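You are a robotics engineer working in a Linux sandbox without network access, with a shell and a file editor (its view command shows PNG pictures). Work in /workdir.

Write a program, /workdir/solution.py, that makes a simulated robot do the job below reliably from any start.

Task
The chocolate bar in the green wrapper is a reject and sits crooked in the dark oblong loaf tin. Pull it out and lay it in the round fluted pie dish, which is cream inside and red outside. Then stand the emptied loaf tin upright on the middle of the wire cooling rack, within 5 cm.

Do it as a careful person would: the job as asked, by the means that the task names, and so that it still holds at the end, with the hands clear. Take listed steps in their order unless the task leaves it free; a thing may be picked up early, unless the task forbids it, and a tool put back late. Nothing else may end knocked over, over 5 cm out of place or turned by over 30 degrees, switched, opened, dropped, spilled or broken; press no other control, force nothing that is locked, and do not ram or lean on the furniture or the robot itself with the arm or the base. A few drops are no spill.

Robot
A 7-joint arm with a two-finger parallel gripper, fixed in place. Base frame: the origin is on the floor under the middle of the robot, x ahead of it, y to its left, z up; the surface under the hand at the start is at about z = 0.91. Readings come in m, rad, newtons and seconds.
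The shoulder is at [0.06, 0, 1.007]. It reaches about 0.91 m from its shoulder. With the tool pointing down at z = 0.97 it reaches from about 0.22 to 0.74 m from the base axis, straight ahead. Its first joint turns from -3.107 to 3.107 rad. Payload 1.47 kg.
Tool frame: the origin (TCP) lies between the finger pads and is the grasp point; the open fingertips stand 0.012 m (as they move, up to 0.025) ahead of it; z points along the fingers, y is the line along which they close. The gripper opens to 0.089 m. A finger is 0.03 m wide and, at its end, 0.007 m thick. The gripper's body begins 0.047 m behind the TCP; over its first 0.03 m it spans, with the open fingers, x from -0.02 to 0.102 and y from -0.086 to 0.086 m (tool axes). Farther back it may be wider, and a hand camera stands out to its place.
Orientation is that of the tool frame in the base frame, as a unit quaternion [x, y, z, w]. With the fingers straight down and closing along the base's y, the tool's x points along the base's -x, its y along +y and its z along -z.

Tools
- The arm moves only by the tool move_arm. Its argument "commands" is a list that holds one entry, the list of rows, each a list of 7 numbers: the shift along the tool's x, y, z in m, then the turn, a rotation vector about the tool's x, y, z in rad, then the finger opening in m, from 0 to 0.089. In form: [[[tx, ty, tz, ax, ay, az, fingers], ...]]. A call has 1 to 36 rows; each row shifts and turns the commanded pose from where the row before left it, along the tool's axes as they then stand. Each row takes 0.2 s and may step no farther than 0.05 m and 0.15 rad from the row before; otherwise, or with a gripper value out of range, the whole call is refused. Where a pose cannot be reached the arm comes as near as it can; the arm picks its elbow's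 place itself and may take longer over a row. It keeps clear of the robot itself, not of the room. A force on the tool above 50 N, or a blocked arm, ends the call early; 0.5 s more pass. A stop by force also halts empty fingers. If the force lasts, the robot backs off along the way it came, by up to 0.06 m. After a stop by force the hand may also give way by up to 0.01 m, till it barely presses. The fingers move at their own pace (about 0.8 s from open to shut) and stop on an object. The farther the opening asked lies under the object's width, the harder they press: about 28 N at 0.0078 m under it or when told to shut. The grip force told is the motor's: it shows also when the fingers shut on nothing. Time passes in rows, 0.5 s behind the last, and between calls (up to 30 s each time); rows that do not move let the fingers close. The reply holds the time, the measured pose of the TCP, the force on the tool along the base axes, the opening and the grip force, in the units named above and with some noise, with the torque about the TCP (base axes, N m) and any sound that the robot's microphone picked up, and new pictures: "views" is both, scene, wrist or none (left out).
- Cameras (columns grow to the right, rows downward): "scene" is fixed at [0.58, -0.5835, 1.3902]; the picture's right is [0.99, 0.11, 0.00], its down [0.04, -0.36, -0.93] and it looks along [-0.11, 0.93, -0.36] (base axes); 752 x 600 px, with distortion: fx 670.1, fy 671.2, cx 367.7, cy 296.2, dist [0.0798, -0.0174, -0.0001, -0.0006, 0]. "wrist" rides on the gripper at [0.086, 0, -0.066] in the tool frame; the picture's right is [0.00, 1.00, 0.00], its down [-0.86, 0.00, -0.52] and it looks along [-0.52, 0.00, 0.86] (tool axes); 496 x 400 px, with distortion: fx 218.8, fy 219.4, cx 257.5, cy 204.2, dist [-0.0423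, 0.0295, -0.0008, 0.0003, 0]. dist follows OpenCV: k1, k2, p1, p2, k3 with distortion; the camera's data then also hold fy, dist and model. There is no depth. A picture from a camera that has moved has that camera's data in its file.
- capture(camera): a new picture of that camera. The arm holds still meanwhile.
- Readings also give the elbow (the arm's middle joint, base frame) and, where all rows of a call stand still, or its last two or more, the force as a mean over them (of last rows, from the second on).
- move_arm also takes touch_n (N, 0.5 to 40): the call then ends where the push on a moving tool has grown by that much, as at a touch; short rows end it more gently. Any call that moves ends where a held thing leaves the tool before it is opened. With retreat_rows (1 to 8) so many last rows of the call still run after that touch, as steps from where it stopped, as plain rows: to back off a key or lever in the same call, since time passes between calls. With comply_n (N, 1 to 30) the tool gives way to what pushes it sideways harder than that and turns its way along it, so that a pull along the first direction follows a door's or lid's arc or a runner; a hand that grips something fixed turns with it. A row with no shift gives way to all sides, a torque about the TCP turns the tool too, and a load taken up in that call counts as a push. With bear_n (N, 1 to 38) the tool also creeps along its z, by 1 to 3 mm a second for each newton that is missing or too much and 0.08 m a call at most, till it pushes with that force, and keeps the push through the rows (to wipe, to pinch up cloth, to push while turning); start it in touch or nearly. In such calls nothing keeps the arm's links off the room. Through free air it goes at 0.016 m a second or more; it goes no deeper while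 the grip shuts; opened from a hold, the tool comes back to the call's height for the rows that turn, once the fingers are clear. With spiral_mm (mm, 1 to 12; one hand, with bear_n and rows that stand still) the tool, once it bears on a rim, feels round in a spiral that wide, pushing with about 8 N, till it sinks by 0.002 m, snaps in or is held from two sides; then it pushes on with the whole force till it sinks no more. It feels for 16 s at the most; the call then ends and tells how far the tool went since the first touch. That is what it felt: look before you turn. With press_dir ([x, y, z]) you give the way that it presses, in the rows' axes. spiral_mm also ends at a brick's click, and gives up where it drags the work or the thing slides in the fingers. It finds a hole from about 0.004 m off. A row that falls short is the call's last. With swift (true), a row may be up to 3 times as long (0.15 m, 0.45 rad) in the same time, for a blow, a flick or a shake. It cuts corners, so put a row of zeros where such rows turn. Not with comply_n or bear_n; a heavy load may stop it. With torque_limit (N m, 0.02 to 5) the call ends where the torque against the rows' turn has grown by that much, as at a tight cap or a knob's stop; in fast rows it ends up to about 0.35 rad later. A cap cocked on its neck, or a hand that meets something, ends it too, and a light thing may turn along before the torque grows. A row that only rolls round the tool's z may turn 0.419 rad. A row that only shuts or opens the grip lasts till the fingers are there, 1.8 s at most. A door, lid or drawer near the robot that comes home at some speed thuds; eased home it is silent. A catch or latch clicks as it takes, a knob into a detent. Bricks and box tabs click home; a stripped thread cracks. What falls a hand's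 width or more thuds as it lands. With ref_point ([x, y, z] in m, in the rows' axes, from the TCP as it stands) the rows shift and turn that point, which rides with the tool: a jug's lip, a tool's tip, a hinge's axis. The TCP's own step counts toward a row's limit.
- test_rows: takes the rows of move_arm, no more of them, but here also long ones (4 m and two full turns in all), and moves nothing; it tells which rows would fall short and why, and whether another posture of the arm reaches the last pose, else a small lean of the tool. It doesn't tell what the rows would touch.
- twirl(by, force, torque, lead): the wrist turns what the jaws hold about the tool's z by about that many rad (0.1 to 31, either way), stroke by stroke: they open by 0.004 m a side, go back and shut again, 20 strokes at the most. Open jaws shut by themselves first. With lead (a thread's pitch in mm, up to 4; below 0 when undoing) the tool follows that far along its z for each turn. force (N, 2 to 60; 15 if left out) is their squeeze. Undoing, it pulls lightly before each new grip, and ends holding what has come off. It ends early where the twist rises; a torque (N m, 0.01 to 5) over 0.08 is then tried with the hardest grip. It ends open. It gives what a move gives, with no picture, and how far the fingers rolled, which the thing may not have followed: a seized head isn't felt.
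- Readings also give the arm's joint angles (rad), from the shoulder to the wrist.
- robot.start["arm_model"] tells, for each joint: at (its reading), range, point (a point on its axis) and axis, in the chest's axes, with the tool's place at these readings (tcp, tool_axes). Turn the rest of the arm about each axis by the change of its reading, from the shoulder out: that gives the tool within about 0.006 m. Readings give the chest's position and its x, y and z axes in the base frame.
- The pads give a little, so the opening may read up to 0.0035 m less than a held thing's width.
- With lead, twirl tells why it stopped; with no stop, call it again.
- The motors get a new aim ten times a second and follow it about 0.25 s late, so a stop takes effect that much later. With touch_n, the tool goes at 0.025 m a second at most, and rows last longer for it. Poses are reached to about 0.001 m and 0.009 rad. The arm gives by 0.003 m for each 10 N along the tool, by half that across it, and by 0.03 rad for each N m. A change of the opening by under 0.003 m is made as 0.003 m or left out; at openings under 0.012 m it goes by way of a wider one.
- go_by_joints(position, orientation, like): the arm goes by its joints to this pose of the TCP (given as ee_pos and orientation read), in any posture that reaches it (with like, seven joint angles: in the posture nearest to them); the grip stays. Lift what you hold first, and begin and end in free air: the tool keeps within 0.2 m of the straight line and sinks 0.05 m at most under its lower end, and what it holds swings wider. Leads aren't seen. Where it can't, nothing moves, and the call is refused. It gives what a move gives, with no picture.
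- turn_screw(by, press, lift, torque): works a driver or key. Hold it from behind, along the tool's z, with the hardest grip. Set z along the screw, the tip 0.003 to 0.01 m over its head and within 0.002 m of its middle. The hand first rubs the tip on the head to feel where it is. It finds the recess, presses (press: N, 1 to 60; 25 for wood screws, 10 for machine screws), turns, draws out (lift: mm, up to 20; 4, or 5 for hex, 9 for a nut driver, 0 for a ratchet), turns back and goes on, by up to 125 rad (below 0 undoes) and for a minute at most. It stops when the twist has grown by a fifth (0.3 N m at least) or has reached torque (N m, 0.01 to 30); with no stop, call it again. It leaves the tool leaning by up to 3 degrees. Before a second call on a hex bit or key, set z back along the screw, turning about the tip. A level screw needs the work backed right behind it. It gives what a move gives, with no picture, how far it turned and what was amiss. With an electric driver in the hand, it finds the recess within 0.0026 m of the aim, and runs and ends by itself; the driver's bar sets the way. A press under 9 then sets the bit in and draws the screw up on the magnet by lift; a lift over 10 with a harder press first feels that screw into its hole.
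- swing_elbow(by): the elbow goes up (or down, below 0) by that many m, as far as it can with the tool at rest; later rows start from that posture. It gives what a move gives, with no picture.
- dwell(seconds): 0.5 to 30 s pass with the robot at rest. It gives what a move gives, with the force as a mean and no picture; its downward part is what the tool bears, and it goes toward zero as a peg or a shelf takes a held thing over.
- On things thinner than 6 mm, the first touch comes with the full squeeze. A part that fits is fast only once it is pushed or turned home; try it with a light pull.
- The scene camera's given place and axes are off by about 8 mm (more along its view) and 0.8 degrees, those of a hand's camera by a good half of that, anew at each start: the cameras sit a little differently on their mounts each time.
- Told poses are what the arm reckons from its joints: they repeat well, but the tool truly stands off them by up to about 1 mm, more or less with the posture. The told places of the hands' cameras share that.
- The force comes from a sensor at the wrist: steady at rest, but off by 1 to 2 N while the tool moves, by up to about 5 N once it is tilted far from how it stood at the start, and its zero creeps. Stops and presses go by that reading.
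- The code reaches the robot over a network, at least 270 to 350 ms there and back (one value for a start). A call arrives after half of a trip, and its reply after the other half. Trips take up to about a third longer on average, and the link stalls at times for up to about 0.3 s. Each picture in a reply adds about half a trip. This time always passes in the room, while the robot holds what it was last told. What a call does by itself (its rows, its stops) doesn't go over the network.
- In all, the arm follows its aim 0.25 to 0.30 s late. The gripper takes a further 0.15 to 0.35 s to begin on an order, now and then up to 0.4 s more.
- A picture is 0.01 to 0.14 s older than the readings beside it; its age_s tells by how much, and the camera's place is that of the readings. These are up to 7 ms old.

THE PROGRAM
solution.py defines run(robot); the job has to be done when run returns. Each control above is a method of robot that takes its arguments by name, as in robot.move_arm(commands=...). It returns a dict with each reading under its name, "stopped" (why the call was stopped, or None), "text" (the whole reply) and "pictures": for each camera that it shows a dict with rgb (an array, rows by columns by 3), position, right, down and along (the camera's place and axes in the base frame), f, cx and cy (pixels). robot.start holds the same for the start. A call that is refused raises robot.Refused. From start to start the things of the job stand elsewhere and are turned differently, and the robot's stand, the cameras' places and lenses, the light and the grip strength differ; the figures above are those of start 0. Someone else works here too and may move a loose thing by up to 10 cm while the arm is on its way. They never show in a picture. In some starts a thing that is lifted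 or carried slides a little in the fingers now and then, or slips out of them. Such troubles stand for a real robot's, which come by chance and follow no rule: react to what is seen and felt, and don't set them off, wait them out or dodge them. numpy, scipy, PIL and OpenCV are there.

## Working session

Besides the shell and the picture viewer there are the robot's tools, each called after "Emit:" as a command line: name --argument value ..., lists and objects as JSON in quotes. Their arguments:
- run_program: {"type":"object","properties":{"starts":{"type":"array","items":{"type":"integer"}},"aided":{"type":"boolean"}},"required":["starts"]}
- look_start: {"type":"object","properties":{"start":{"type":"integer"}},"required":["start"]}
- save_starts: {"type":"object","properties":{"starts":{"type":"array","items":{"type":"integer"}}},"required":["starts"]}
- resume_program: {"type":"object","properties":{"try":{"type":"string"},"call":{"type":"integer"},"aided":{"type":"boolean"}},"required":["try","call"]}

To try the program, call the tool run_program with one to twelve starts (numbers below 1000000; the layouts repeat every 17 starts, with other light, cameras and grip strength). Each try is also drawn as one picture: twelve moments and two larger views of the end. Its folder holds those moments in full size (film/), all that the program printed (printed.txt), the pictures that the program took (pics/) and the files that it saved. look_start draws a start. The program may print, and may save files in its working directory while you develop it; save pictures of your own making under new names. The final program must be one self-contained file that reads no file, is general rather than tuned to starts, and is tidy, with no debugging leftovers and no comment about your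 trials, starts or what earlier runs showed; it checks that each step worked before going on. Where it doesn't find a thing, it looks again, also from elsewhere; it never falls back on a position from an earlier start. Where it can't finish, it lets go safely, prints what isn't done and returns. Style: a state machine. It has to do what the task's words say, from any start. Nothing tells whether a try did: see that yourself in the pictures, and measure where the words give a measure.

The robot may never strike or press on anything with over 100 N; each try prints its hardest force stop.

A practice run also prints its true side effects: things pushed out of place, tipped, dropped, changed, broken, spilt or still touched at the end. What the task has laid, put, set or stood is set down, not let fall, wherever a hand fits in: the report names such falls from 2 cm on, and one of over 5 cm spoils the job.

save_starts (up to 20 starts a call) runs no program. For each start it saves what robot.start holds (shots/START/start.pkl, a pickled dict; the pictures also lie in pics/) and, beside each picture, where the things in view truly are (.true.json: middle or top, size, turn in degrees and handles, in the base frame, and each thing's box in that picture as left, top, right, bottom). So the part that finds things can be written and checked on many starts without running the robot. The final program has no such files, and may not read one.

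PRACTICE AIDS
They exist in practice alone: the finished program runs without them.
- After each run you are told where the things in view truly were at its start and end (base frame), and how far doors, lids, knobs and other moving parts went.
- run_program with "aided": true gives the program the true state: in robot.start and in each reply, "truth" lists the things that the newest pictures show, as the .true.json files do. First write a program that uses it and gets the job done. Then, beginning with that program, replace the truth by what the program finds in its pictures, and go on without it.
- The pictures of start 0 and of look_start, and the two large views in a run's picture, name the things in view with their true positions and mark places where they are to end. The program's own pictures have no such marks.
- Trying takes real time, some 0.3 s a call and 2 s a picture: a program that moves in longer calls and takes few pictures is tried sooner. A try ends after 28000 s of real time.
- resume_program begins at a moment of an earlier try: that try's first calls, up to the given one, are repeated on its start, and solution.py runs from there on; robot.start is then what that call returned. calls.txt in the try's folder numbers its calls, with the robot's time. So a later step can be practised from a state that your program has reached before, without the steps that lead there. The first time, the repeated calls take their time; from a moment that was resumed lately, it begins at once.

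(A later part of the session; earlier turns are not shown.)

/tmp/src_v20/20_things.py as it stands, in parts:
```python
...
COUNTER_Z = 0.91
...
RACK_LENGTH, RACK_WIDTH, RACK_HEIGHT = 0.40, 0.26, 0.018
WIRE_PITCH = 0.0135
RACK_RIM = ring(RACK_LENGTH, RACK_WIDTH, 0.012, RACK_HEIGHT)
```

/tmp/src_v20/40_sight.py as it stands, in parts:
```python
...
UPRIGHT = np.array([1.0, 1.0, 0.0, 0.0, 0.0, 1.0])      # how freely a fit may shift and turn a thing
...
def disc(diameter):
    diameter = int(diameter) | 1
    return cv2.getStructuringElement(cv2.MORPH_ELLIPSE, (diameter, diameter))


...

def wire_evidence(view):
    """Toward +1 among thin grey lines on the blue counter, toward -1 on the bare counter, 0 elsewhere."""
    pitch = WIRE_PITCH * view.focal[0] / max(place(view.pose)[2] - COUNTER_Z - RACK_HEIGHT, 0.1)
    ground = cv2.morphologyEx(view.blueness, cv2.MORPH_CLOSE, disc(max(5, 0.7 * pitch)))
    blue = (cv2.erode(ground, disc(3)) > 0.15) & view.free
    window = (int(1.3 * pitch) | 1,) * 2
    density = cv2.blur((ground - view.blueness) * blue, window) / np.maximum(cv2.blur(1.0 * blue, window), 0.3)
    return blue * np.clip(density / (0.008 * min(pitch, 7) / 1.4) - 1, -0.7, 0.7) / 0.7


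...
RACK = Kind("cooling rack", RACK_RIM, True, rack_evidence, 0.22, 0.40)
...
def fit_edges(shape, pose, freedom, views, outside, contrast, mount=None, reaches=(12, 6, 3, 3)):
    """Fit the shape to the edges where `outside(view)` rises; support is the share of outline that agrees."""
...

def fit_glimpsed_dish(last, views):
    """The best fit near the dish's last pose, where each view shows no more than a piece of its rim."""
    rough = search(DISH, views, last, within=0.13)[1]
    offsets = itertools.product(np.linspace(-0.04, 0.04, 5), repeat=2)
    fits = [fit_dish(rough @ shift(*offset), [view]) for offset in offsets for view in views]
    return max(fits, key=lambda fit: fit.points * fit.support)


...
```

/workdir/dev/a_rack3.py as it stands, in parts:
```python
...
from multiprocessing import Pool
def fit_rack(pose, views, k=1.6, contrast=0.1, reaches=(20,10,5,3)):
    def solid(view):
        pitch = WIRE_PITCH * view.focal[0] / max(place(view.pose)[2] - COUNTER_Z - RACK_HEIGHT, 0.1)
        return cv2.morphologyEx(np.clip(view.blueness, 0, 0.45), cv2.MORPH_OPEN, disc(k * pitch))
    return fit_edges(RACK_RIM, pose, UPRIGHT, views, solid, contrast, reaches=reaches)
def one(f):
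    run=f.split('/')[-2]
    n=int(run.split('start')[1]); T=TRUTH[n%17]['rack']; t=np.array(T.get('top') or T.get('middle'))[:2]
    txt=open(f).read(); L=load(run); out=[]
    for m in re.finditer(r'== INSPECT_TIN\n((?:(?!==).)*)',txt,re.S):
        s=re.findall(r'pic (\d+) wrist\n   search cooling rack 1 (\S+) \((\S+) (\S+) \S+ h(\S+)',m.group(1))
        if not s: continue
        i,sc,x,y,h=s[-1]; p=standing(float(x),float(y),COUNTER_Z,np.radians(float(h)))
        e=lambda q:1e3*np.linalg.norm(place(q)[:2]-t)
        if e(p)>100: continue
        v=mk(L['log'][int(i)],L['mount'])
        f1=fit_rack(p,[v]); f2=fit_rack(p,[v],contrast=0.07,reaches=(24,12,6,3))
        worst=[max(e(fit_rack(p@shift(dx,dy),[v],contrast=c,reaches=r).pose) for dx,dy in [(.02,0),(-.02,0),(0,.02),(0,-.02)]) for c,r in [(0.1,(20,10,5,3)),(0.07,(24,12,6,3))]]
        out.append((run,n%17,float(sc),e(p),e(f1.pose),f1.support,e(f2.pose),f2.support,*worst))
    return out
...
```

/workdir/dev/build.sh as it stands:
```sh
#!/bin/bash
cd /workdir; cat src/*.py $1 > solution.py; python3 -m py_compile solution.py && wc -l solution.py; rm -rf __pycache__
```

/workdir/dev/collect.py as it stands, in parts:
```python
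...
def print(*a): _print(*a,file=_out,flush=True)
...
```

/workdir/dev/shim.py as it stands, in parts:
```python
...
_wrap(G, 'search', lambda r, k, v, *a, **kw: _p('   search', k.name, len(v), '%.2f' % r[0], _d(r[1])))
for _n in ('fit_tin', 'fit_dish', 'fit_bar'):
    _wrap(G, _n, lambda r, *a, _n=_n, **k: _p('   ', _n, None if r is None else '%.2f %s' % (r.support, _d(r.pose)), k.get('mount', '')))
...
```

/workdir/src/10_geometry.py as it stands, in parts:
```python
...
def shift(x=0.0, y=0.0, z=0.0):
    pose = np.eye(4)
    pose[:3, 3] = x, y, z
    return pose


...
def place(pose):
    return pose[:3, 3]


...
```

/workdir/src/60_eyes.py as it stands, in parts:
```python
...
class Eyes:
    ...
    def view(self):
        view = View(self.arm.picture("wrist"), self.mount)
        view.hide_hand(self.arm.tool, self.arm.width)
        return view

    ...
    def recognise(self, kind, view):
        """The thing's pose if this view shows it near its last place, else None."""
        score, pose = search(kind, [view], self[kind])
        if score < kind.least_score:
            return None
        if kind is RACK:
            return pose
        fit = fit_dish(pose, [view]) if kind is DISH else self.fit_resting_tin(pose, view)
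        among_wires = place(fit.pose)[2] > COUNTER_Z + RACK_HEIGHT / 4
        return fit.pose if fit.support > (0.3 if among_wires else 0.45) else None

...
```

```bash
cd /workdir && python3 - <<'EOF'
def sub(path, old, new):
    s=open(path).read(); assert s.count(old)==1,(path,old,s.count(old)); open(path,'w').write(s.replace(old,new))
sub('src/40_sight.py','''def wire_evidence(view):
    """Toward +1 among thin grey lines on the blue counter, toward -1 on the bare counter, 0 elsewhere."""
    pitch = WIRE_PITCH * view.focal[0] / max(place(view.pose)[2] - COUNTER_Z - RACK_HEIGHT, 0.1)
''','''def wire_pitch(view):
    """How many pixels apart the rack's wires show right under the camera."""
    return WIRE_PITCH * view.focal[0] / max(place(view.pose)[2] - COUNTER_Z - RACK_HEIGHT, 0.1)


def wire_evidence(view):
    """Toward +1 among thin grey lines on the blue counter, toward -1 on the bare counter, 0 elsewhere."""
    pitch = wire_pitch(view)
''')
sub('src/40_sight.py','''def fit_glimpsed_dish(''','''def fit_rack(rough, view):
    """Fit the rack's frame, with the blue between its wires rubbed out, from several places along its length."""
    solid = cv2.morphologyEx(np.clip(view.blueness, 0, 0.45), cv2.MORPH_OPEN, disc(1.6 * wire_pitch(view)))
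    fits = [fit_edges(RACK_RIM, rough @ shift(step), UPRIGHT, [view], lambda _: solid, 0.07, reaches=(24, 12, 6, 3))
            for step in (0.0, -0.03, 0.03)]
    return max(fits, key=lambda fit: fit.points * fit.support)


def fit_glimpsed_dish(''')
sub('src/60_eyes.py','''        if kind is RACK:
            return pose
''','''        if kind is RACK:
            fit = fit_rack(pose, view)
            return fit.pose if fit.support > 0.45 else pose
''')
s=open('dev/a_rack3.py').read()
s=s.replace('def fit_rack(pose','def old_fit(pose').replace("f1=fit_rack(p,[v]); f2=fit_rack(p,[v],contrast=0.07,reaches=(24,12,6,3))","f1=old_fit(p,[v],contrast=0.07,reaches=(24,12,6,3)); f2=fit_rack(p,v)")
s=s.replace("worst=[max(e(fit_rack(p@shift(dx,dy),[v],contrast=c,reaches=r).pose) for dx,dy in [(.02,0),(-.02,0),(0,.02),(0,-.02)]) for c,r in [(0.1,(20,10,5,3)),(0.07,(24,12,6,3))]]","worst=[0,max(e(fit_rack(p@shift(dx,dy),v).pose) for dx,dy in [(.02,0),(-.02,0),(0,.02),(0,-.02)])]")
open('dev/a_rack3.py','w').write(s)
EOF
OMP_NUM_THREADS=1 python3 dev/a_rack3.py; sed -i "s/for _n in ('fit_tin', 'fit_dish', 'fit_bar')/for _n in ('fit_tin', 'fit_dish', 'fit_bar', 'fit_rack')/" dev/shim.py; awk 'length>120' src/*.py
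```

```text
009_start168 15 sc 0.74 coarse  9 |  1 0.88 |  1 0.88 |  0  1
017_start171  1 sc 0.34 coarse 42 |  2 0.86 |  2 0.86 |  0  2
017_start171  1 sc 0.32 coarse 17 | 12 0.87 | 12 0.87 |  0 12
017_start186 16 sc 0.36 coarse 12 |  0 0.80 |  0 0.80 |  0  0
022_start171  1 sc 0.35 coarse 27 |  2 0.85 |  2 0.85 |  0  2
022_start178  8 sc 0.37 coarse 16 | 15 0.65 | 15 0.65 |  0 15
022_start179  9 sc 0.49 coarse 10 |  1 1.00 |  1 1.00 |  0  1
022_start192  5 sc 0.63 coarse 39 |  4 0.76 |  4 0.76 |  0  4
135 
 [[ 0.31  1.    0.13  0.53  0.13  0.53  0.    0.13]
 [ 0.35  1.    0.3   0.66  0.3   0.66  0.    0.31]
 [ 0.55  3.61  1.56  0.96  1.56  0.96  0.    1.56]
 [ 0.79  9.45  3.39  0.99  3.39  0.99  0.    3.39]
 [ 0.85 42.   15.15  1.   15.15  1.    0.   15.16]]
```

```bash
cd /workdir && dev/build.sh && md5sum solution.py && grep -n "DEBUG\|STRESS\|pickle\|open(" solution.py; python3 -m pyflakes solution.py 2>&1 | head; sed -n '/def carry_bar/,/def lift_tin/p' solution.py
```

```text
1364 solution.py
7467e0a57dca23d76c16e99d032d1861  solution.py
python3.13: No module named pyflakes
    def carry_bar(self):
        """Lift the bar clear, bring it low and level over the dish and see that the dish is under it."""
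        arm, eyes = self.arm, self.eyes
        arm.go(skimming(arm.tool, self.grip, eyes[TIN]), speed=0.06)
        if not self.holds():
            return self.lost_bar()
        way = arm.way_to(bar_in_dish(eyes[DISH], self.grip, arm.roll)[1] @ self.grip, self.grip)
        arrived = arm.follow(lambda part: skimming(way(part), self.grip, eyes[TIN]), speed=0.12, spin=0.5)
        if not self.holds():
            return self.lost_bar()
        view = eyes.view()
        fit = fit_bar([view], [self.held_pose()], IN_HAND)
        if fit is not None and fit.support > 0.5 and tilt(fit.pose) > 0.25 and arrived:
            self.grip = inverse(fit.pose) @ arm.tool
            return self.setback("The bar has turned in the fingers; levelling it.", State.CARRY_BAR)
        if apart(self.held_pose(), eyes[DISH]) > BAR_TOLERANCE:
            return self.lay_bar_aside("The bar can't be brought over the dish with this grip")
        if not eyes.dish_has_stayed(self.past_bar(view)):
            return self.setback("The dish isn't seen under the bar; looking for it.", State.SEEK_DISH)
        return State.LAY_BAR

    def seek_dish(self):
        """Rock the hand over the dish's last place, to see past the bar on both sides."""
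        arm, eyes = self.arm, self.eyes
        arm.rise(FREE_AIR_Z)
        bar, views = self.held_pose(), []
        for bank in (-0.35, 0.35, 0.0):
            tool = bar @ turn(x=bank) @ self.grip
            if bank == 0 or spare_reach(tool) > 0:
                arm.go(tool, spin=0.5, grip=self.grip)
                views.append(self.past_bar(eyes.view()))
        if not self.holds():
            return self.lost_bar()
        fit = fit_glimpsed_dish(eyes[DISH], views)
        if fit.support < 0.55:
            return self.lay_bar_aside("The dish can't be seen past the bar")
        eyes[DISH] = fit.pose
        if apart(bar, fit.pose) > BAR_TOLERANCE:
            return State.CARRY_BAR
        arm.go(skimming(arm.tool, self.grip, eyes[TIN]), speed=0.06)
        return State.LAY_BAR

    def lay_bar(self):
        """Let the bar down until the dish's floor bears it, and only then let go."""
        if self.holds():
            self.lower(4)
        if not self.holds():
            return self.lost_bar()
        self.eyes.bar = self.held_pose()
        if place(self.eyes.bar)[2] > COUNTER_Z + DISH_HEIGHT - 0.003:
            return self.setback("The bar met something above the dish's floor; looking again.", State.SEEK_DISH)
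        self.withdraw(OPEN)
        return State.INSPECT_BAR

    def inspect_tin(self):
        """See whether the tin stands on the rack's middle; if so, the bar gets a last look."""
        eyes = self.eyes
        for kind in (RACK, TIN):
            if not eyes.find(kind):
                return self.setback(f"The {kind.name} wasn't found.", State.GIVE_UP)
        self.tin_done = apart(eyes[TIN], eyes[RACK]) < TIN_TOLERANCE and not self.dropped
        return State.INSPECT_BAR if self.tin_done else State.TAKE_TIN

    def take_tin(self):
        """Pinch the middle of a long wall, after a last close look.

        Close looks show only a part of the tin, so they yield to a full view that has found it unmoved.
        """
        arm, eyes, tin = self.arm, self.eyes, self.eyes[TIN]
        confirmed = any(apart(tin, doubted) < 0.01 for doubted in self.doubted_tins)
        grip = tin_grip(tin, eyes[RACK], carry(eyes[DISH], DISH_SKIN))
        if grip is None:
            self.dropped = False
            return self.setback("There is no room or reach to grip the tin.", State.INSPECT_TIN)
        arm.set_opening(TIN_OPENING)
        arm.travel(tin @ grip @ shift(z=-0.16))
        if not (arm.go(tin @ grip @ shift(z=-TIN_STANDOFF)) and (confirmed or eyes.tin_has_stayed())
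                and arm.go(tin @ grip, touch_n=5) and (confirmed or eyes.tin_fills_its_place(eyes.view()))):
            self.doubted_tins.append(tin)
            self.withdraw(TIN_OPENING)
            return self.setback("The tin isn't where it was; looking again.", State.INSPECT_TIN)
        self.empty_wrench = arm.wrench()
        if not self.close_on(tin, TIN_PINCH):
            self.withdraw(TIN_OPENING)
            return self.setback("The fingers didn't shut on the tin's wall; looking again.", State.INSPECT_TIN)
        return State.LIFT_TIN

    def lift_tin(self):
```

Emit:
run_program --starts '[221,222,223,224,225,226,227,228,229]'

```text
start 221: the program ran to its end; ended at 201 s after 110 calls; force stops 0; side effects: none; picture: runs/023_start221/film.png
truly, at the start (base frame, m): chocolate bar middle [0.293, 0.373, 0.964], turned 130.0 degrees; pie dish top [0.246, 0.68, 0.917], turned 138.0 degrees; loaf tin middle [0.307, 0.357, 0.945], turned -140.0 degrees; rack top [0.636, 0.243, 0.928], turned -42.0 degrees
truly, at the end (base frame, m): chocolate bar middle [0.251, 0.686, 0.924], turned -135.0 degrees; pie dish top [0.246, 0.68, 0.917], turned 138.0 degrees; loaf tin middle [0.638, 0.244, 0.963], turned 138.0 degrees; pie dish middle [0.246, 0.68, 0.932], turned 138.0 degrees; cooker-side drawer middle [0.195, 0.52, 0.771], slid to 0.0 (shut 0.0, open 0.38); cooker oven dial middle [-0.102, 0.594, 0.857], turned to 0.0 degrees (shut 0.0, open 260.0)
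truly, parts that move: corner drawer slides from 0 (shut) to 380 (open) mm: 0 at the start, 0 to 0 on the way, 0 at the end; cooker-side drawer slides from 0 (shut) to 380 (open) mm: 0 at the start, 0 to 0 on the way, 0 at the end; cooker oven dial turns from 0 (shut) to 260 (open) degrees: 0 at the start, 0 to 0 on the way, 0 at the end; cooker front right knob turns from 180 (shut) to 0 (open) degrees: 180 at the start, 180 to 180 on the way, 180 at the end
The tin isn't where it was; looking again.
Done: the bar lies in the dish and the tin stands on the middle of the rack.

start 222: the program ran to its end; ended at 200 s after 110 calls; force stops 0; side effects: none; picture: runs/023_start222/film.png
truly, at the start (base frame, m): chocolate bar middle [0.591, 0.525, 0.919], turned -137.0 degrees; pie dish top [0.678, 0.216, 0.917], turned -176.0 degrees; loaf tin middle [0.37, 0.056, 0.945], turned -97.0 degrees; rack top [0.575, -0.308, 0.928], turned -89.0 degrees; pie dish middle [0.678, 0.216, 0.932], turned -176.0 degrees; cooker oven dial middle [0.298, 0.442, 0.857], turned to 0.0 degrees (shut 0.0, open 260.0); cooker-side drawer middle [0.456, 0.18, 0.771], slid to 0.0 (shut 0.0, open 0.38)
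truly, at the end (base frame, m): chocolate bar middle [0.68, 0.215, 0.924], turned -160.0 degrees; pie dish top [0.678, 0.216, 0.917], turned -176.0 degrees; loaf tin middle [0.58, -0.308, 0.963], turned 91.0 degrees; pie dish middle [0.678, 0.216, 0.932], turned -176.0 degrees; cooker-side drawer middle [0.456, 0.18, 0.771], slid to 0.0 (shut 0.0, open 0.38)
truly, parts that move: cooker oven dial turns from 0 (shut) to 260 (open) degrees: 0 at the start, 0 to 0 on the way, 0 at the end; cooker-side drawer slides from 0 (shut) to 380 (open) mm: 0 at the start, 0 to 0 on the way, 0 at the end; corner drawer slides from 0 (shut) to 380 (open) mm: 0 at the start, 0 to 0 on the way, 0 at the end; cooker back right knob turns from 180 (shut) to 0 (open) degrees: 180 at the start, 180 to 180 on the way, 180 at the end; cooker front right knob turns from 180 (shut) to 0 (open) degrees: 180 at the start, 180 to 180 on the way, 180 at the end; microwave timer dial turns from 0 (shut) to 270 (open) degrees: 0 at the start, 0 to 0 on the way, 0 at the end; microwave power dial turns from -60 (shut) to 60 (open) degrees: 60 at the start, 60 to 60 on the way, 60 at the end
Done: the bar lies in the dish and the tin stands on the middle of the rack.

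start 223: the program ran to its end; ended at 213 s after 119 calls; force stops 0; side effects: none; picture: runs/023_start223/film.png
truly, at the start (base frame, m): chocolate bar middle [0.352, 0.568, 0.964], turned -132.0 degrees; pie dish top [0.081, 0.528, 0.917], turned 46.0 degrees; loaf tin middle [0.367, 0.584, 0.945], turned -42.0 degrees; rack top [0.635, 0.236, 0.928], turned 134.0 degrees; cooling rack middle [0.635, 0.236, 0.919], turned 134.0 degrees; red canister lid middle [0.848, 0.354, 1.065], turned -45.0 degrees
truly, at the end (base frame, m): chocolate bar middle [0.081, 0.527, 0.924], turned -137.0 degrees; pie dish top [0.082, 0.527, 0.917], turned 46.0 degrees; loaf tin middle [0.635, 0.236, 0.963], turned -45.0 degrees; pie dish middle [0.082, 0.527, 0.933], turned 46.0 degrees; cooker oven dial middle [-0.102, 0.594, 0.857], turned to 0.0 degrees (shut 0.0, open 260.0)
truly, parts that move: cooker-side drawer slides from 0 (shut) to 380 (open) mm: 0 at the start, 0 to 0 on the way, 0 at the end; cooker oven dial turns from 0 (shut) to 260 (open) degrees: 0 at the start, 0 to 0 on the way, 0 at the end; cooker front right knob turns from 180 (shut) to 0 (open) degrees: 180 at the start, 180 to 180 on the way, 180 at the end; microwave timer dial turns from 0 (shut) to 270 (open) degrees: 0 at the start, 0 to 0 on the way, 0 at the end; microwave power dial turns from -60 (shut) to 60 (open) degrees: 60 at the start, 60 to 60 on the way, 60 at the end
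The tin isn't where it was; looking again.
Done: the bar lies in the dish and the tin stands on the middle of the rack.

start 224: the program ran to its end; ended at 181 s after 98 calls; force stops 0; side effects: none; picture: runs/023_start224/film.png
truly, at the start (base frame, m): chocolate bar middle [0.34, 0.381, 0.964], turned -45.0 degrees; pie dish top [0.16, 0.55, 0.917], turned -134.0 degrees; loaf tin middle [0.325, 0.396, 0.945], turned 45.0 degrees; rack top [0.573, 0.233, 0.928], turned -45.0 degrees; pie dish middle [0.16, 0.55, 0.932], turned -134.0 degrees; cooling rack middle [0.573, 0.233, 0.919], turned -45.0 degrees
truly, at the end (base frame, m): chocolate bar middle [0.16, 0.552, 0.924], turned -40.0 degrees; pie dish top [0.16, 0.55, 0.917], turned -134.0 degrees; loaf tin middle [0.577, 0.237, 0.963], turned -45.0 degrees; pie dish middle [0.16, 0.55, 0.932], turned -134.0 degrees; cooker oven dial middle [-0.102, 0.594, 0.857], turned to 0.0 degrees (shut 0.0, open 260.0); cooker front right knob middle [-0.194, 0.687, 0.857], turned to 180.0 degrees (shut 180.0, open 0.0)
truly, parts that move: corner drawer slides from 0 (shut) to 380 (open) mm: 0 at the start, 0 to 0 on the way, 0 at the end; cooker oven dial turns from 0 (shut) to 260 (open) degrees: 0 at the start, 0 to 0 on the way, 0 at the end; cooker front right knob turns from 180 (shut) to 0 (open) degrees: 180 at the start, 180 to 180 on the way, 180 at the end
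Done: the bar lies in the dish and the tin stands on the middle of the rack.

start 225: the program ran to its end; ended at 188 s after 103 calls; force stops 0; side effects: none; picture: runs/023_start225/film.png
truly, at the start (base frame, m): chocolate bar middle [0.45, 0.234, 0.964], turned -54.0 degrees; pie dish top [0.23, 0.593, 0.917], turned 146.0 degrees; loaf tin middle [0.438, 0.251, 0.945], turned 36.0 degrees; rack top [0.776, 0.105, 0.928], turned -39.0 degrees; pie dish middle [0.23, 0.593, 0.932], turned 146.0 degrees; cooker-side drawer middle [0.23, 0.485, 0.771], slid to 0.0 (shut 0.0, open 0.38)
truly, at the end (base frame, m): chocolate bar middle [0.229, 0.595, 0.924], turned -31.0 degrees; pie dish top [0.23, 0.593, 0.917], turned 146.0 degrees; loaf tin middle [0.778, 0.107, 0.963], turned -39.0 degrees; pie dish middle [0.23, 0.593, 0.932], turned 146.0 degrees; cooker-side drawer middle [0.23, 0.485, 0.771], slid to 0.0 (shut 0.0, open 0.38)
truly, parts that move: cooker-side drawer slides from 0 (shut) to 380 (open) mm: 0 at the start, 0 to 0 on the way, 0 at the end; corner drawer slides from 0 (shut) to 380 (open) mm: 0 at the start, 0 to 0 on the way, 0 at the end; cooker oven dial turns from 0 (shut) to 260 (open) degrees: 0 at the start, 0 to 0 on the way, 0 at the end; cooker front right knob turns from 180 (shut) to 0 (open) degrees: 180 at the start, 180 to 180 on the way, 180 at the end; microwave power dial turns from -60 (shut) to 60 (open) degrees: 60 at the start, 60 to 60 on the way, 60 at the end; microwave timer dial turns from 0 (shut) to 270 (open) degrees: 0 at the start, 0 to 0 on the way, 0 at the end; microwave door turns from 0 (shut) to 92 (open) degrees: 0 at the start, 0 to 0 on the way, 0 at the end
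Done: the bar lies in the dish and the tin stands on the middle of the rack.

start 226: the program ran to its end; ended at 180 s after 99 calls; force stops 0; side effects: none; picture: runs/023_start226/film.png
truly, at the start (base frame, m): chocolate bar middle [0.452, -0.411, 0.964], turned -135.0 degrees; pie dish top [0.608, -0.185, 0.917], turned -122.0 degrees; loaf tin middle [0.467, -0.396, 0.945], turned -45.0 degrees; rack top [0.253, -0.557, 0.928], turned 134.0 degrees; pie dish middle [0.608, -0.185, 0.932], turned -122.0 degrees; cooling rack middle [0.253, -0.557, 0.919], turned 134.0 degrees; cooker-side drawer middle [0.591, -0.265, 0.771], slid to 0.0 (shut 0.0, open 0.38)
truly, at the end (base frame, m): chocolate bar middle [0.609, -0.187, 0.924], turned -125.0 degrees; pie dish top [0.608, -0.185, 0.917], turned -122.0 degrees; loaf tin middle [0.254, -0.558, 0.963], turned -76.0 degrees; pie dish middle [0.608, -0.185, 0.932], turned -122.0 degrees; cooker oven dial middle [0.665, 0.031, 0.857], turned to 0.0 degrees (shut 0.0, open 260.0); cooker-side drawer middle [0.591, -0.265, 0.771], slid to 0.0 (shut 0.0, open 0.38); cooker front right knob middle [0.758, 0.124, 0.857], turned to 180.0 degrees (shut 180.0, open 0.0)
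truly, parts that move: cooker-side drawer slides from 0 (shut) to 380 (open) mm: 0 at the start, 0 to 0 on the way, 0 at the end; cooker oven dial turns from 0 (shut) to 260 (open) degrees: 0 at the start, 0 to 0 on the way, 0 at the end; cooker front right knob turns from 180 (shut) to 0 (open) degrees: 180 at the start, 180 to 180 on the way, 180 at the end; microwave timer dial turns from 0 (shut) to 270 (open) degrees: 0 at the start, 0 to 0 on the way, 0 at the end; microwave power dial turns from -60 (shut) to 60 (open) degrees: 60 at the start, 60 to 60 on the way, 60 at the end
Done: the bar lies in the dish and the tin stands on the middle of the rack.

start 227: the program ran to its end; ended at 256 s after 140 calls; force stops 0; side effects: none; picture: runs/023_start227/film.png
truly, at the start (base frame, m): chocolate bar middle [0.34, 0.381, 0.964], turned -45.0 degrees; pie dish top [0.277, 0.679, 0.917], turned 58.0 degrees; loaf tin middle [0.325, 0.396, 0.945], turned 45.0 degrees; rack top [0.573, 0.233, 0.928], turned -45.0 degrees; cooker oven dial middle [-0.102, 0.594, 0.857], turned to 0.0 degrees (shut 0.0, open 260.0)
truly, at the end (base frame, m): chocolate bar middle [0.276, 0.679, 0.924], turned -93.0 degrees; pie dish top [0.277, 0.679, 0.917], turned 58.0 degrees; loaf tin middle [0.575, 0.236, 0.963], turned -45.0 degrees; pie dish middle [0.277, 0.679, 0.932], turned 58.0 degrees; cooker-side drawer middle [0.195, 0.52, 0.771], slid to 0.0 (shut 0.0, open 0.38)
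truly, parts that move: cooker oven dial turns from 0 (shut) to 260 (open) degrees: 0 at the start, 0 to 0 on the way, 0 at the end; corner drawer slides from 0 (shut) to 380 (open) mm: 0 at the start, 0 to 0 on the way, 0 at the end; cooker-side drawer slides from 0 (shut) to 380 (open) mm: 0 at the start, 0 to 0 on the way, 0 at the end
The tin isn't where it was; looking again.
The tin slipped out of the fingers; looking for it.
Done: the bar lies in the dish and the tin stands on the middle of the rack.

start 228: the program ran to its end; ended at 188 s after 105 calls; force stops 0; side effects: none; picture: runs/023_start228/film.png
truly, at the start (base frame, m): chocolate bar middle [0.305, 0.416, 0.964], turned -45.0 degrees; pie dish top [0.16, 0.631, 0.917], turned -47.0 degrees; loaf tin middle [0.29, 0.431, 0.945], turned 45.0 degrees; rack top [0.622, 0.258, 0.928], turned 128.0 degrees; cooling rack middle [0.622, 0.258, 0.919], turned 128.0 degrees; corner drawer middle [0.417, 0.297, 0.77], slid to 0.0 (shut 0.0, open 0.38)
truly, at the end (base frame, m): chocolate bar middle [0.161, 0.631, 0.924], turned -40.0 degrees; pie dish top [0.16, 0.631, 0.917], turned -47.0 degrees; loaf tin middle [0.623, 0.256, 0.963], turned -52.0 degrees; pie dish middle [0.16, 0.631, 0.932], turned -47.0 degrees; cooker-side drawer middle [0.159, 0.555, 0.771], slid to 0.0 (shut 0.0, open 0.38)
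truly, parts that move: corner drawer slides from 0 (shut) to 380 (open) mm: 0 at the start, 0 to 0 on the way, 0 at the end; microwave power dial turns from -60 (shut) to 60 (open) degrees: 60 at the start, 60 to 60 on the way, 60 at the end; cooker-side drawer slides from 0 (shut) to 380 (open) mm: 0 at the start, 0 to 0 on the way, 0 at the end; cooker oven dial turns from 0 (shut) to 260 (open) degrees: 0 at the start, 0 to 0 on the way, 0 at the end; cooker front right knob turns from 180 (shut) to 0 (open) degrees: 180 at the start, 180 to 180 on the way, 180 at the end
Done: the bar lies in the dish and the tin stands on the middle of the rack.

start 229: the program ran to its end; ended at 176 s after 95 calls; force stops 0; side effects: none; picture: runs/023_start229/film.png
truly, at the start (base frame, m): chocolate bar middle [0.466, -0.022, 0.964], turned -90.0 degrees; pie dish top [0.51, 0.258, 0.917], turned 0.0 degrees; loaf tin middle [0.467, 0.0, 0.945], turned 0.0 degrees; rack top [0.429, -0.239, 0.928], turned -1.0 degrees; cooling rack middle [0.429, -0.239, 0.919], turned -1.0 degrees; corner drawer middle [0.455, -0.185, 0.77], slid to 0.0 (shut 0.0, open 0.38); pie dish middle [0.51, 0.258, 0.932], turned 0.0 degrees
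truly, at the end (base frame, m): chocolate bar middle [0.511, 0.256, 0.924], turned -76.0 degrees; pie dish top [0.51, 0.258, 0.917], turned 0.0 degrees; loaf tin middle [0.428, -0.238, 0.963], turned -2.0 degrees; rack top [0.429, -0.239, 0.928], turned -1.0 degrees; pie dish middle [0.51, 0.258, 0.932], turned 0.0 degrees; cooker-side drawer middle [0.456, 0.18, 0.771], slid to 0.0 (shut 0.0, open 0.38)
truly, parts that move: corner drawer slides from 0 (shut) to 380 (open) mm: 0 at the start, 0 to 0 on the way, 0 at the end; cooker-side drawer slides from 0 (shut) to 380 (open) mm: 0 at the start, 0 to 0 on the way, 0 at the end; cooker oven dial turns from 0 (shut) to 260 (open) degrees: 0 at the start, 0 to 0 on the way, 0 at the end; cooker front right knob turns from 180 (shut) to 0 (open) degrees: 180 at the start, 180 to 180 on the way, 180 at the end; microwave timer dial turns from 0 (shut) to 270 (open) degrees: 0 at the start, 0 to 0 on the way, 0 at the end; microwave power dial turns from -60 (shut) to 60 (open) degrees: 60 at the start, 60 to 60 on the way, 60 at the end
Done: the bar lies in the dish and the tin stands on the middle of the rack.
```

```bash
cd /workdir && md5sum solution.py runs/023_start229/solution.py && ls runs | tail -3
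```

```text
7467e0a57dca23d76c16e99d032d1861  solution.py
7467e0a57dca23d76c16e99d032d1861  runs/023_start229/solution.py
023_start227
023_start228
023_start229
```

Emit:
run_program --starts '[230,231,232,233,234,235,236,237]'

```text
start 230: the program ran to its end; ended at 210 s after 111 calls; force stops 0; side effects: none; picture: runs/024_start230/film.png
truly, at the start (base frame, m): chocolate bar middle [0.34, 0.381, 0.964], turned -45.0 degrees; pie dish top [0.248, 0.644, 0.917], turned 50.0 degrees; loaf tin middle [0.325, 0.396, 0.945], turned 45.0 degrees; rack top [0.573, 0.234, 0.928], turned -45.0 degrees; cooling rack middle [0.573, 0.234, 0.919], turned -45.0 degrees; corner drawer middle [0.453, 0.262, 0.77], slid to 0.0 (shut 0.0, open 0.38)
truly, at the end (base frame, m): chocolate bar middle [0.249, 0.644, 0.924], turned -46.0 degrees; pie dish top [0.248, 0.644, 0.917], turned 50.0 degrees; loaf tin middle [0.574, 0.236, 0.963], turned -45.0 degrees; pie dish middle [0.248, 0.644, 0.932], turned 50.0 degrees; cooker-side drawer middle [0.195, 0.52, 0.771], slid to 0.0 (shut 0.0, open 0.38); cooker oven dial middle [-0.102, 0.594, 0.857], turned to 0.0 degrees (shut 0.0, open 260.0)
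truly, parts that move: corner drawer slides from 0 (shut) to 380 (open) mm: 0 at the start, 0 to 0 on the way, 0 at the end; cooker-side drawer slides from 0 (shut) to 380 (open) mm: 0 at the start, 0 to 0 on the way, 0 at the end; cooker oven dial turns from 0 (shut) to 260 (open) degrees: 0 at the start, 0 to 0 on the way, 0 at the end
The tin isn't where it was; looking again.
Done: the bar lies in the dish and the tin stands on the middle of the rack.

start 231: the program ran to its end; ended at 201 s after 106 calls; force stops 0; side effects: none; picture: runs/024_start231/film.png
truly, at the start (base frame, m): chocolate bar middle [0.21, 0.338, 0.964], turned -141.0 degrees; pie dish top [0.305, 0.61, 0.917], turned 134.0 degrees; loaf tin middle [0.227, 0.351, 0.945], turned -51.0 degrees; rack top [0.643, 0.233, 0.928], turned -45.0 degrees; pie dish middle [0.305, 0.61, 0.932], turned 134.0 degrees; cooling rack middle [0.643, 0.233, 0.919], turned -45.0 degrees
truly, at the end (base frame, m): chocolate bar middle [0.306, 0.611, 0.924], turned -127.0 degrees; pie dish top [0.305, 0.61, 0.917], turned 134.0 degrees; loaf tin middle [0.643, 0.234, 0.963], turned -45.0 degrees; pie dish middle [0.305, 0.61, 0.932], turned 134.0 degrees; cooker-side drawer middle [0.266, 0.52, 0.771], slid to 0.0 (shut 0.0, open 0.38); cooker oven dial middle [-0.031, 0.594, 0.857], turned to 0.0 degrees (shut 0.0, open 260.0)
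truly, parts that move: cooker-side drawer slides from 0 (shut) to 380 (open) mm: 0 at the start, 0 to 0 on the way, 0 at the end; cooker oven dial turns from 0 (shut) to 260 (open) degrees: 0 at the start, 0 to 0 on the way, 0 at the end; corner drawer slides from 0 (shut) to 380 (open) mm: 0 at the start, 0 to 0 on the way, 0 at the end
Done: the bar lies in the dish and the tin stands on the middle of the rack.

start 232: the program ran to its end; ended at 202 s after 111 calls; force stops 0; side effects: none; picture: runs/024_start232/film.png
truly, at the start (base frame, m): chocolate bar middle [0.352, 0.35, 0.964], turned -42.0 degrees; pie dish top [0.212, 0.594, 0.917], turned -45.0 degrees; loaf tin middle [0.336, 0.364, 0.945], turned 48.0 degrees; pie dish middle [0.212, 0.594, 0.932], turned -45.0 degrees; cooker oven dial middle [-0.066, 0.63, 0.857], turned to 0.0 degrees (shut 0.0, open 260.0); cooker-side drawer middle [0.23, 0.556, 0.771], slid to 0.0 (shut 0.0, open 0.38)
truly, at the end (base frame, m): chocolate bar middle [0.214, 0.594, 0.924], turned -30.0 degrees; pie dish top [0.212, 0.594, 0.917], turned -45.0 degrees; loaf tin middle [0.523, 0.225, 0.963], turned 48.0 degrees; pie dish middle [0.212, 0.594, 0.932], turned -45.0 degrees; cooker-side drawer middle [0.23, 0.556, 0.771], slid to 0.0 (shut 0.0, open 0.38)
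truly, parts that move: cooker oven dial turns from 0 (shut) to 260 (open) degrees: 0 at the start, 0 to 0 on the way, 0 at the end; cooker-side drawer slides from 0 (shut) to 380 (open) mm: 0 at the start, 0 to 0 on the way, 0 at the end; corner drawer slides from 0 (shut) to 380 (open) mm: 0 at the start, 0 to 0 on the way, 0 at the end; cooker front right knob turns from 180 (shut) to 0 (open) degrees: 180 at the start, 180 to 180 on the way, 180 at the end; microwave timer dial turns from 0 (shut) to 270 (open) degrees: 0 at the start, 0 to 0 on the way, 0 at the end; microwave power dial turns from -60 (shut) to 60 (open) degrees: 60 at the start, 60 to 60 on the way, 60 at the end
The tin isn't where it was; looking again.
Done: the bar lies in the dish and the tin stands on the middle of the rack.

start 233: the program ran to its end; ended at 219 s after 116 calls; force stops 0; side effects: none; picture: runs/024_start233/film.png
truly, at the start (base frame, m): chocolate bar middle [0.317, 0.412, 0.964], turned 145.0 degrees; pie dish top [0.188, 0.586, 0.917], turned -130.0 degrees; loaf tin middle [0.334, 0.4, 0.945], turned -125.0 degrees; rack top [0.62, 0.226, 0.928], turned -47.0 degrees; pie dish middle [0.188, 0.586, 0.932], turned -130.0 degrees; cooker-side drawer middle [0.195, 0.52, 0.771], slid to 0.0 (shut 0.0, open 0.38)
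truly, at the end (base frame, m): chocolate bar middle [0.189, 0.585, 0.924], turned -177.0 degrees; pie dish top [0.188, 0.586, 0.917], turned -130.0 degrees; loaf tin middle [0.621, 0.224, 0.963], turned 133.0 degrees; pie dish middle [0.188, 0.586, 0.932], turned -130.0 degrees; cooker-side drawer middle [0.195, 0.52, 0.771], slid to 0.0 (shut 0.0, open 0.38); cooker oven dial middle [-0.102, 0.594, 0.857], turned to 0.0 degrees (shut 0.0, open 260.0)
truly, parts that move: cooker-side drawer slides from 0 (shut) to 380 (open) mm: 0 at the start, 0 to 0 on the way, 0 at the end; corner drawer slides from 0 (shut) to 380 (open) mm: 0 at the start, 0 to 0 on the way, 0 at the end; cooker oven dial turns from 0 (shut) to 260 (open) degrees: 0 at the start, 0 to 0 on the way, 0 at the end; cooker front right knob turns from 180 (shut) to 0 (open) degrees: 180 at the start, 180 to 180 on the way, 180 at the end; microwave power dial turns from -60 (shut) to 60 (open) degrees: 60 at the start, 60 to 60 on the way, 60 at the end; microwave timer dial turns from 0 (shut) to 270 (open) degrees: 0 at the start, 0 to 0 on the way, 0 at the end
The tin isn't where it was; looking again.
Done: the bar lies in the dish and the tin stands on the middle of the rack.

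start 234: the program ran to its end; ended at 215 s after 115 calls; force stops 0; side effects: none; picture: runs/024_start234/film.png
truly, at the start (base frame, m): chocolate bar middle [0.421, 0.404, 0.964], turned -55.0 degrees; pie dish top [0.299, 0.646, 0.917], turned 136.0 degrees; loaf tin middle [0.409, 0.421, 0.945], turned 35.0 degrees; rack top [0.677, 0.19, 0.928], turned -43.0 degrees; cooker oven dial middle [-0.066, 0.559, 0.857], turned to 0.0 degrees (shut 0.0, open 260.0); pie dish middle [0.299, 0.646, 0.932], turned 136.0 degrees
truly, at the end (base frame, m): chocolate bar middle [0.299, 0.645, 0.924], turned -65.0 degrees; pie dish top [0.299, 0.646, 0.917], turned 136.0 degrees; loaf tin middle [0.679, 0.19, 0.963], turned -43.0 degrees; pie dish middle [0.299, 0.646, 0.932], turned 136.0 degrees; cooker-side drawer middle [0.23, 0.485, 0.771], slid to 0.0 (shut 0.0, open 0.38)
truly, parts that move: cooker oven dial turns from 0 (shut) to 260 (open) degrees: 0 at the start, 0 to 0 on the way, 0 at the end; corner drawer slides from 0 (shut) to 380 (open) mm: 0 at the start, 0 to 0 on the way, 0 at the end; cooker-side drawer slides from 0 (shut) to 380 (open) mm: 0 at the start, 0 to 0 on the way, 0 at the end; microwave power dial turns from -60 (shut) to 60 (open) degrees: 60 at the start, 60 to 60 on the way, 60 at the end; microwave timer dial turns from 0 (shut) to 270 (open) degrees: 0 at the start, 0 to 0 on the way, 0 at the end
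The tin isn't where it was; looking again.
Done: the bar lies in the dish and the tin stands on the middle of the rack.

start 235: the program ran to its end; ended at 206 s after 115 calls; force stops 0; side effects: none; picture: runs/024_start235/film.png
truly, at the start (base frame, m): chocolate bar middle [0.305, 0.416, 0.964], turned -45.0 degrees; pie dish top [0.174, 0.646, 0.917], turned -132.0 degrees; loaf tin middle [0.29, 0.431, 0.945], turned 45.0 degrees; rack top [0.486, 0.271, 0.928], turned 51.0 degrees; pie dish middle [0.174, 0.646, 0.932], turned -132.0 degrees
truly, at the end (base frame, m): chocolate bar middle [0.171, 0.648, 0.924], turned -40.0 degrees; pie dish top [0.174, 0.646, 0.917], turned -132.0 degrees; loaf tin middle [0.483, 0.274, 0.963], turned 51.0 degrees; pie dish middle [0.174, 0.646, 0.932], turned -132.0 degrees; cooker-side drawer middle [0.159, 0.555, 0.771], slid to 0.0 (shut 0.0, open 0.38); cooker oven dial middle [-0.137, 0.63, 0.857], turned to 0.0 degrees (shut 0.0, open 260.0)
truly, parts that move: corner drawer slides from 0 (shut) to 380 (open) mm: 0 at the start, 0 to 0 on the way, 0 at the end; cooker-side drawer slides from 0 (shut) to 380 (open) mm: 0 at the start, 0 to 0 on the way, 0 at the end; cooker oven dial turns from 0 (shut) to 260 (open) degrees: 0 at the start, 0 to 0 on the way, 0 at the end; microwave timer dial turns from 0 (shut) to 270 (open) degrees: 0 at the start, 0 to 0 on the way, 0 at the end; microwave power dial turns from -60 (shut) to 60 (open) degrees: 60 at the start, 60 to 60 on the way, 60 at the end
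The bar slipped out of the fingers; looking for it.
Done: the bar lies in the dish and the tin stands on the middle of the rack.

start 236: the program ran to its end; ended at 315 s after 172 calls; force stops 0; side effects: none; picture: runs/024_start236/film.png
truly, at the start (base frame, m): chocolate bar middle [0.376, 0.416, 0.964], turned -45.0 degrees; pie dish top [0.121, 0.542, 0.917], turned 122.0 degrees; loaf tin middle [0.361, 0.431, 0.945], turned 45.0 degrees; rack top [0.564, 0.274, 0.928], turned -129.0 degrees; pie dish middle [0.121, 0.542, 0.932], turned 122.0 degrees; cooling rack middle [0.564, 0.274, 0.919], turned -129.0 degrees
truly, at the end (base frame, m): chocolate bar middle [0.119, 0.543, 0.924], turned -36.0 degrees; pie dish top [0.121, 0.542, 0.917], turned 122.0 degrees; loaf tin middle [0.561, 0.277, 0.963], turned 36.0 degrees; pie dish middle [0.121, 0.542, 0.932], turned 122.0 degrees; cooker oven dial middle [-0.066, 0.63, 0.857], turned to 0.0 degrees (shut 0.0, open 260.0); cooker-side drawer middle [0.23, 0.555, 0.771], slid to 0.0 (shut 0.0, open 0.38)
truly, parts that move: corner drawer slides from 0 (shut) to 380 (open) mm: 0 at the start, 0 to 0 on the way, 0 at the end; cooker-side drawer slides from 0 (shut) to 380 (open) mm: 0 at the start, 0 to 0 on the way, 0 at the end; cooker oven dial turns from 0 (shut) to 260 (open) degrees: 0 at the start, 0 to 0 on the way, 0 at the end; cooker front right knob turns from 180 (shut) to 0 (open) degrees: 180 at the start, 180 to 180 on the way, 180 at the end; microwave timer dial turns from 0 (shut) to 270 (open) degrees: 0 at the start, 0 to 0 on the way, 0 at the end; microwave power dial turns from -60 (shut) to 60 (open) degrees: 60 at the start, 60 to 60 on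 the way, 60 at the end
The bar slipped out of the fingers; looking for it.
The tin doesn't hang level and free; setting it down.
The tin isn't where it was; looking again.
Done: the bar lies in the dish and the tin stands on the middle of the rack.

start 237: the program ran to its end; ended at 192 s after 106 calls; force stops 0; side effects: none; picture: runs/024_start237/film.png
truly, at the start (base frame, m): chocolate bar middle [0.348, 0.375, 0.964], turned 131.0 degrees; pie dish top [0.282, 0.596, 0.917], turned -40.0 degrees; loaf tin middle [0.362, 0.359, 0.945], turned -139.0 degrees; rack top [0.696, 0.253, 0.928], turned -39.0 degrees; pie dish middle [0.282, 0.596, 0.932], turned -40.0 degrees; cooker-side drawer middle [0.266, 0.52, 0.771], slid to 0.0 (shut 0.0, open 0.38)
truly, at the end (base frame, m): chocolate bar middle [0.283, 0.596, 0.924], turned 160.0 degrees; pie dish top [0.282, 0.596, 0.917], turned -40.0 degrees; loaf tin middle [0.697, 0.252, 0.963], turned 142.0 degrees; pie dish middle [0.282, 0.596, 0.932], turned -40.0 degrees; cooker-side drawer middle [0.266, 0.52, 0.771], slid to 0.0 (shut 0.0, open 0.38); cooker oven dial middle [-0.031, 0.594, 0.857], turned to 0.0 degrees (shut 0.0, open 260.0)
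truly, parts that move: cooker-side drawer slides from 0 (shut) to 380 (open) mm: 0 at the start, 0 to 0 on the way, 0 at the end; corner drawer slides from 0 (shut) to 380 (open) mm: 0 at the start, 0 to 0 on the way, 0 at the end; cooker oven dial turns from 0 (shut) to 260 (open) degrees: 0 at the start, 0 to 0 on the way, 0 at the end; cooker front right knob turns from 180 (shut) to 0 (open) degrees: 180 at the start, 180 to 180 on the way, 180 at the end
Done: the bar lies in the dish and the tin stands on the middle of the rack.
```

```bash
cd /workdir && python3 - <<'EOF'
import numpy as np, glob, cv2
end={221:((.251,.686),(.246,.68),(.638,.244),(.636,.243)),222:((.68,.215),(.678,.216),(.58,-.308),(.575,-.308)),223:((.081,.527),(.082,.527),(.635,.236),(.635,.236)),
224:((.16,.552),(.16,.55),(.577,.237),(.573,.233)),225:((.229,.595),(.23,.593),(.778,.107),(.776,.105)),226:((.609,-.187),(.608,-.185),(.254,-.558),(.253,-.557)),
227:((.276,.679),(.277,.679),(.575,.236),(.573,.233)),228:((.161,.631),(.16,.631),(.623,.256),(.622,.258)),229:((.511,.256),(.51,.258),(.428,-.238),(.429,-.239)),
230:((.249,.644),(.248,.644),(.574,.236),(.573,.234)),231:((.306,.611),(.305,.61),(.643,.234),(.643,.233)),232:((.214,.594),(.212,.594),(.523,.225),(.525,.222)),
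233:((.189,.585),(.188,.586),(.621,.224),(.62,.226)),234:((.299,.645),(.299,.646),(.679,.19),(.677,.19)),235:((.171,.648),(.174,.646),(.483,.274),(.486,.271)),
236:((.119,.543),(.121,.542),(.561,.277),(.564,.274)),237:((.283,.596),(.282,.596),(.697,.252),(.696,.253))}
for n,(b,d,t,r) in end.items(): print(n,'bar-dish %.0f mm'%(1e3*np.hypot(*np.subtract(b,d))),'tin-rack %.0f mm'%(1e3*np.hypot(*np.subtract(t,r))))
ims=[]
for n in end:
    f=glob.glob(f'runs/02[34]_start{n}/film.png')[0]; im=cv2.imread(f)[600:1000,70:570]
    im=cv2.resize(im,None,fx=.7,fy=.7,interpolation=cv2.INTER_AREA); cv2.putText(im,str(n),(4,18),0,.6,(255,255,255),2); ims.append(im)
ims+=[np.zeros_like(ims[0])]*3
cv2.imwrite('/tmp/ends.png',np.vstack([np.hstack(ims[i:i+5]) for i in range(0,20,5)]))
EOF
cat runs/02[34]_*/printed.txt | sort | uniq -c; grep -n -i "start [0-9]\|trial\|earlier run\|debug\|TODO\|open(\|pickle\|truth" solution.py; md5sum solution.py runs/024_start237/solution.py; awk 'length>120' solution.py | wc -l
```

```text
221 bar-dish 8 mm tin-rack 2 mm
222 bar-dish 2 mm tin-rack 5 mm
223 bar-dish 1 mm tin-rack 0 mm
224 bar-dish 2 mm tin-rack 6 mm
225 bar-dish 2 mm tin-rack 3 mm
226 bar-dish 2 mm tin-rack 1 mm
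227 bar-dish 1 mm tin-rack 4 mm
228 bar-dish 1 mm tin-rack 2 mm
229 bar-dish 2 mm tin-rack 1 mm
230 bar-dish 1 mm tin-rack 2 mm
231 bar-dish 1 mm tin-rack 1 mm
232 bar-dish 2 mm tin-rack 4 mm
233 bar-dish 1 mm tin-rack 2 mm
234 bar-dish 1 mm tin-rack 2 mm
235 bar-dish 4 mm tin-rack 4 mm
236 bar-dish 2 mm tin-rack 4 mm
237 bar-dish 1 mm tin-rack 1 mm
     17 Done: the bar lies in the dish and the tin stands on the middle of the rack.
      2 The bar slipped out of the fingers; looking for it.
      1 The tin doesn't hang level and free; setting it down.
      8 The tin isn't where it was; looking again.
      1 The tin slipped out of the fingers; looking for it.
7467e0a57dca23d76c16e99d032d1861  solution.py
7467e0a57dca23d76c16e99d032d1861  runs/024_start237/solution.py
0
```

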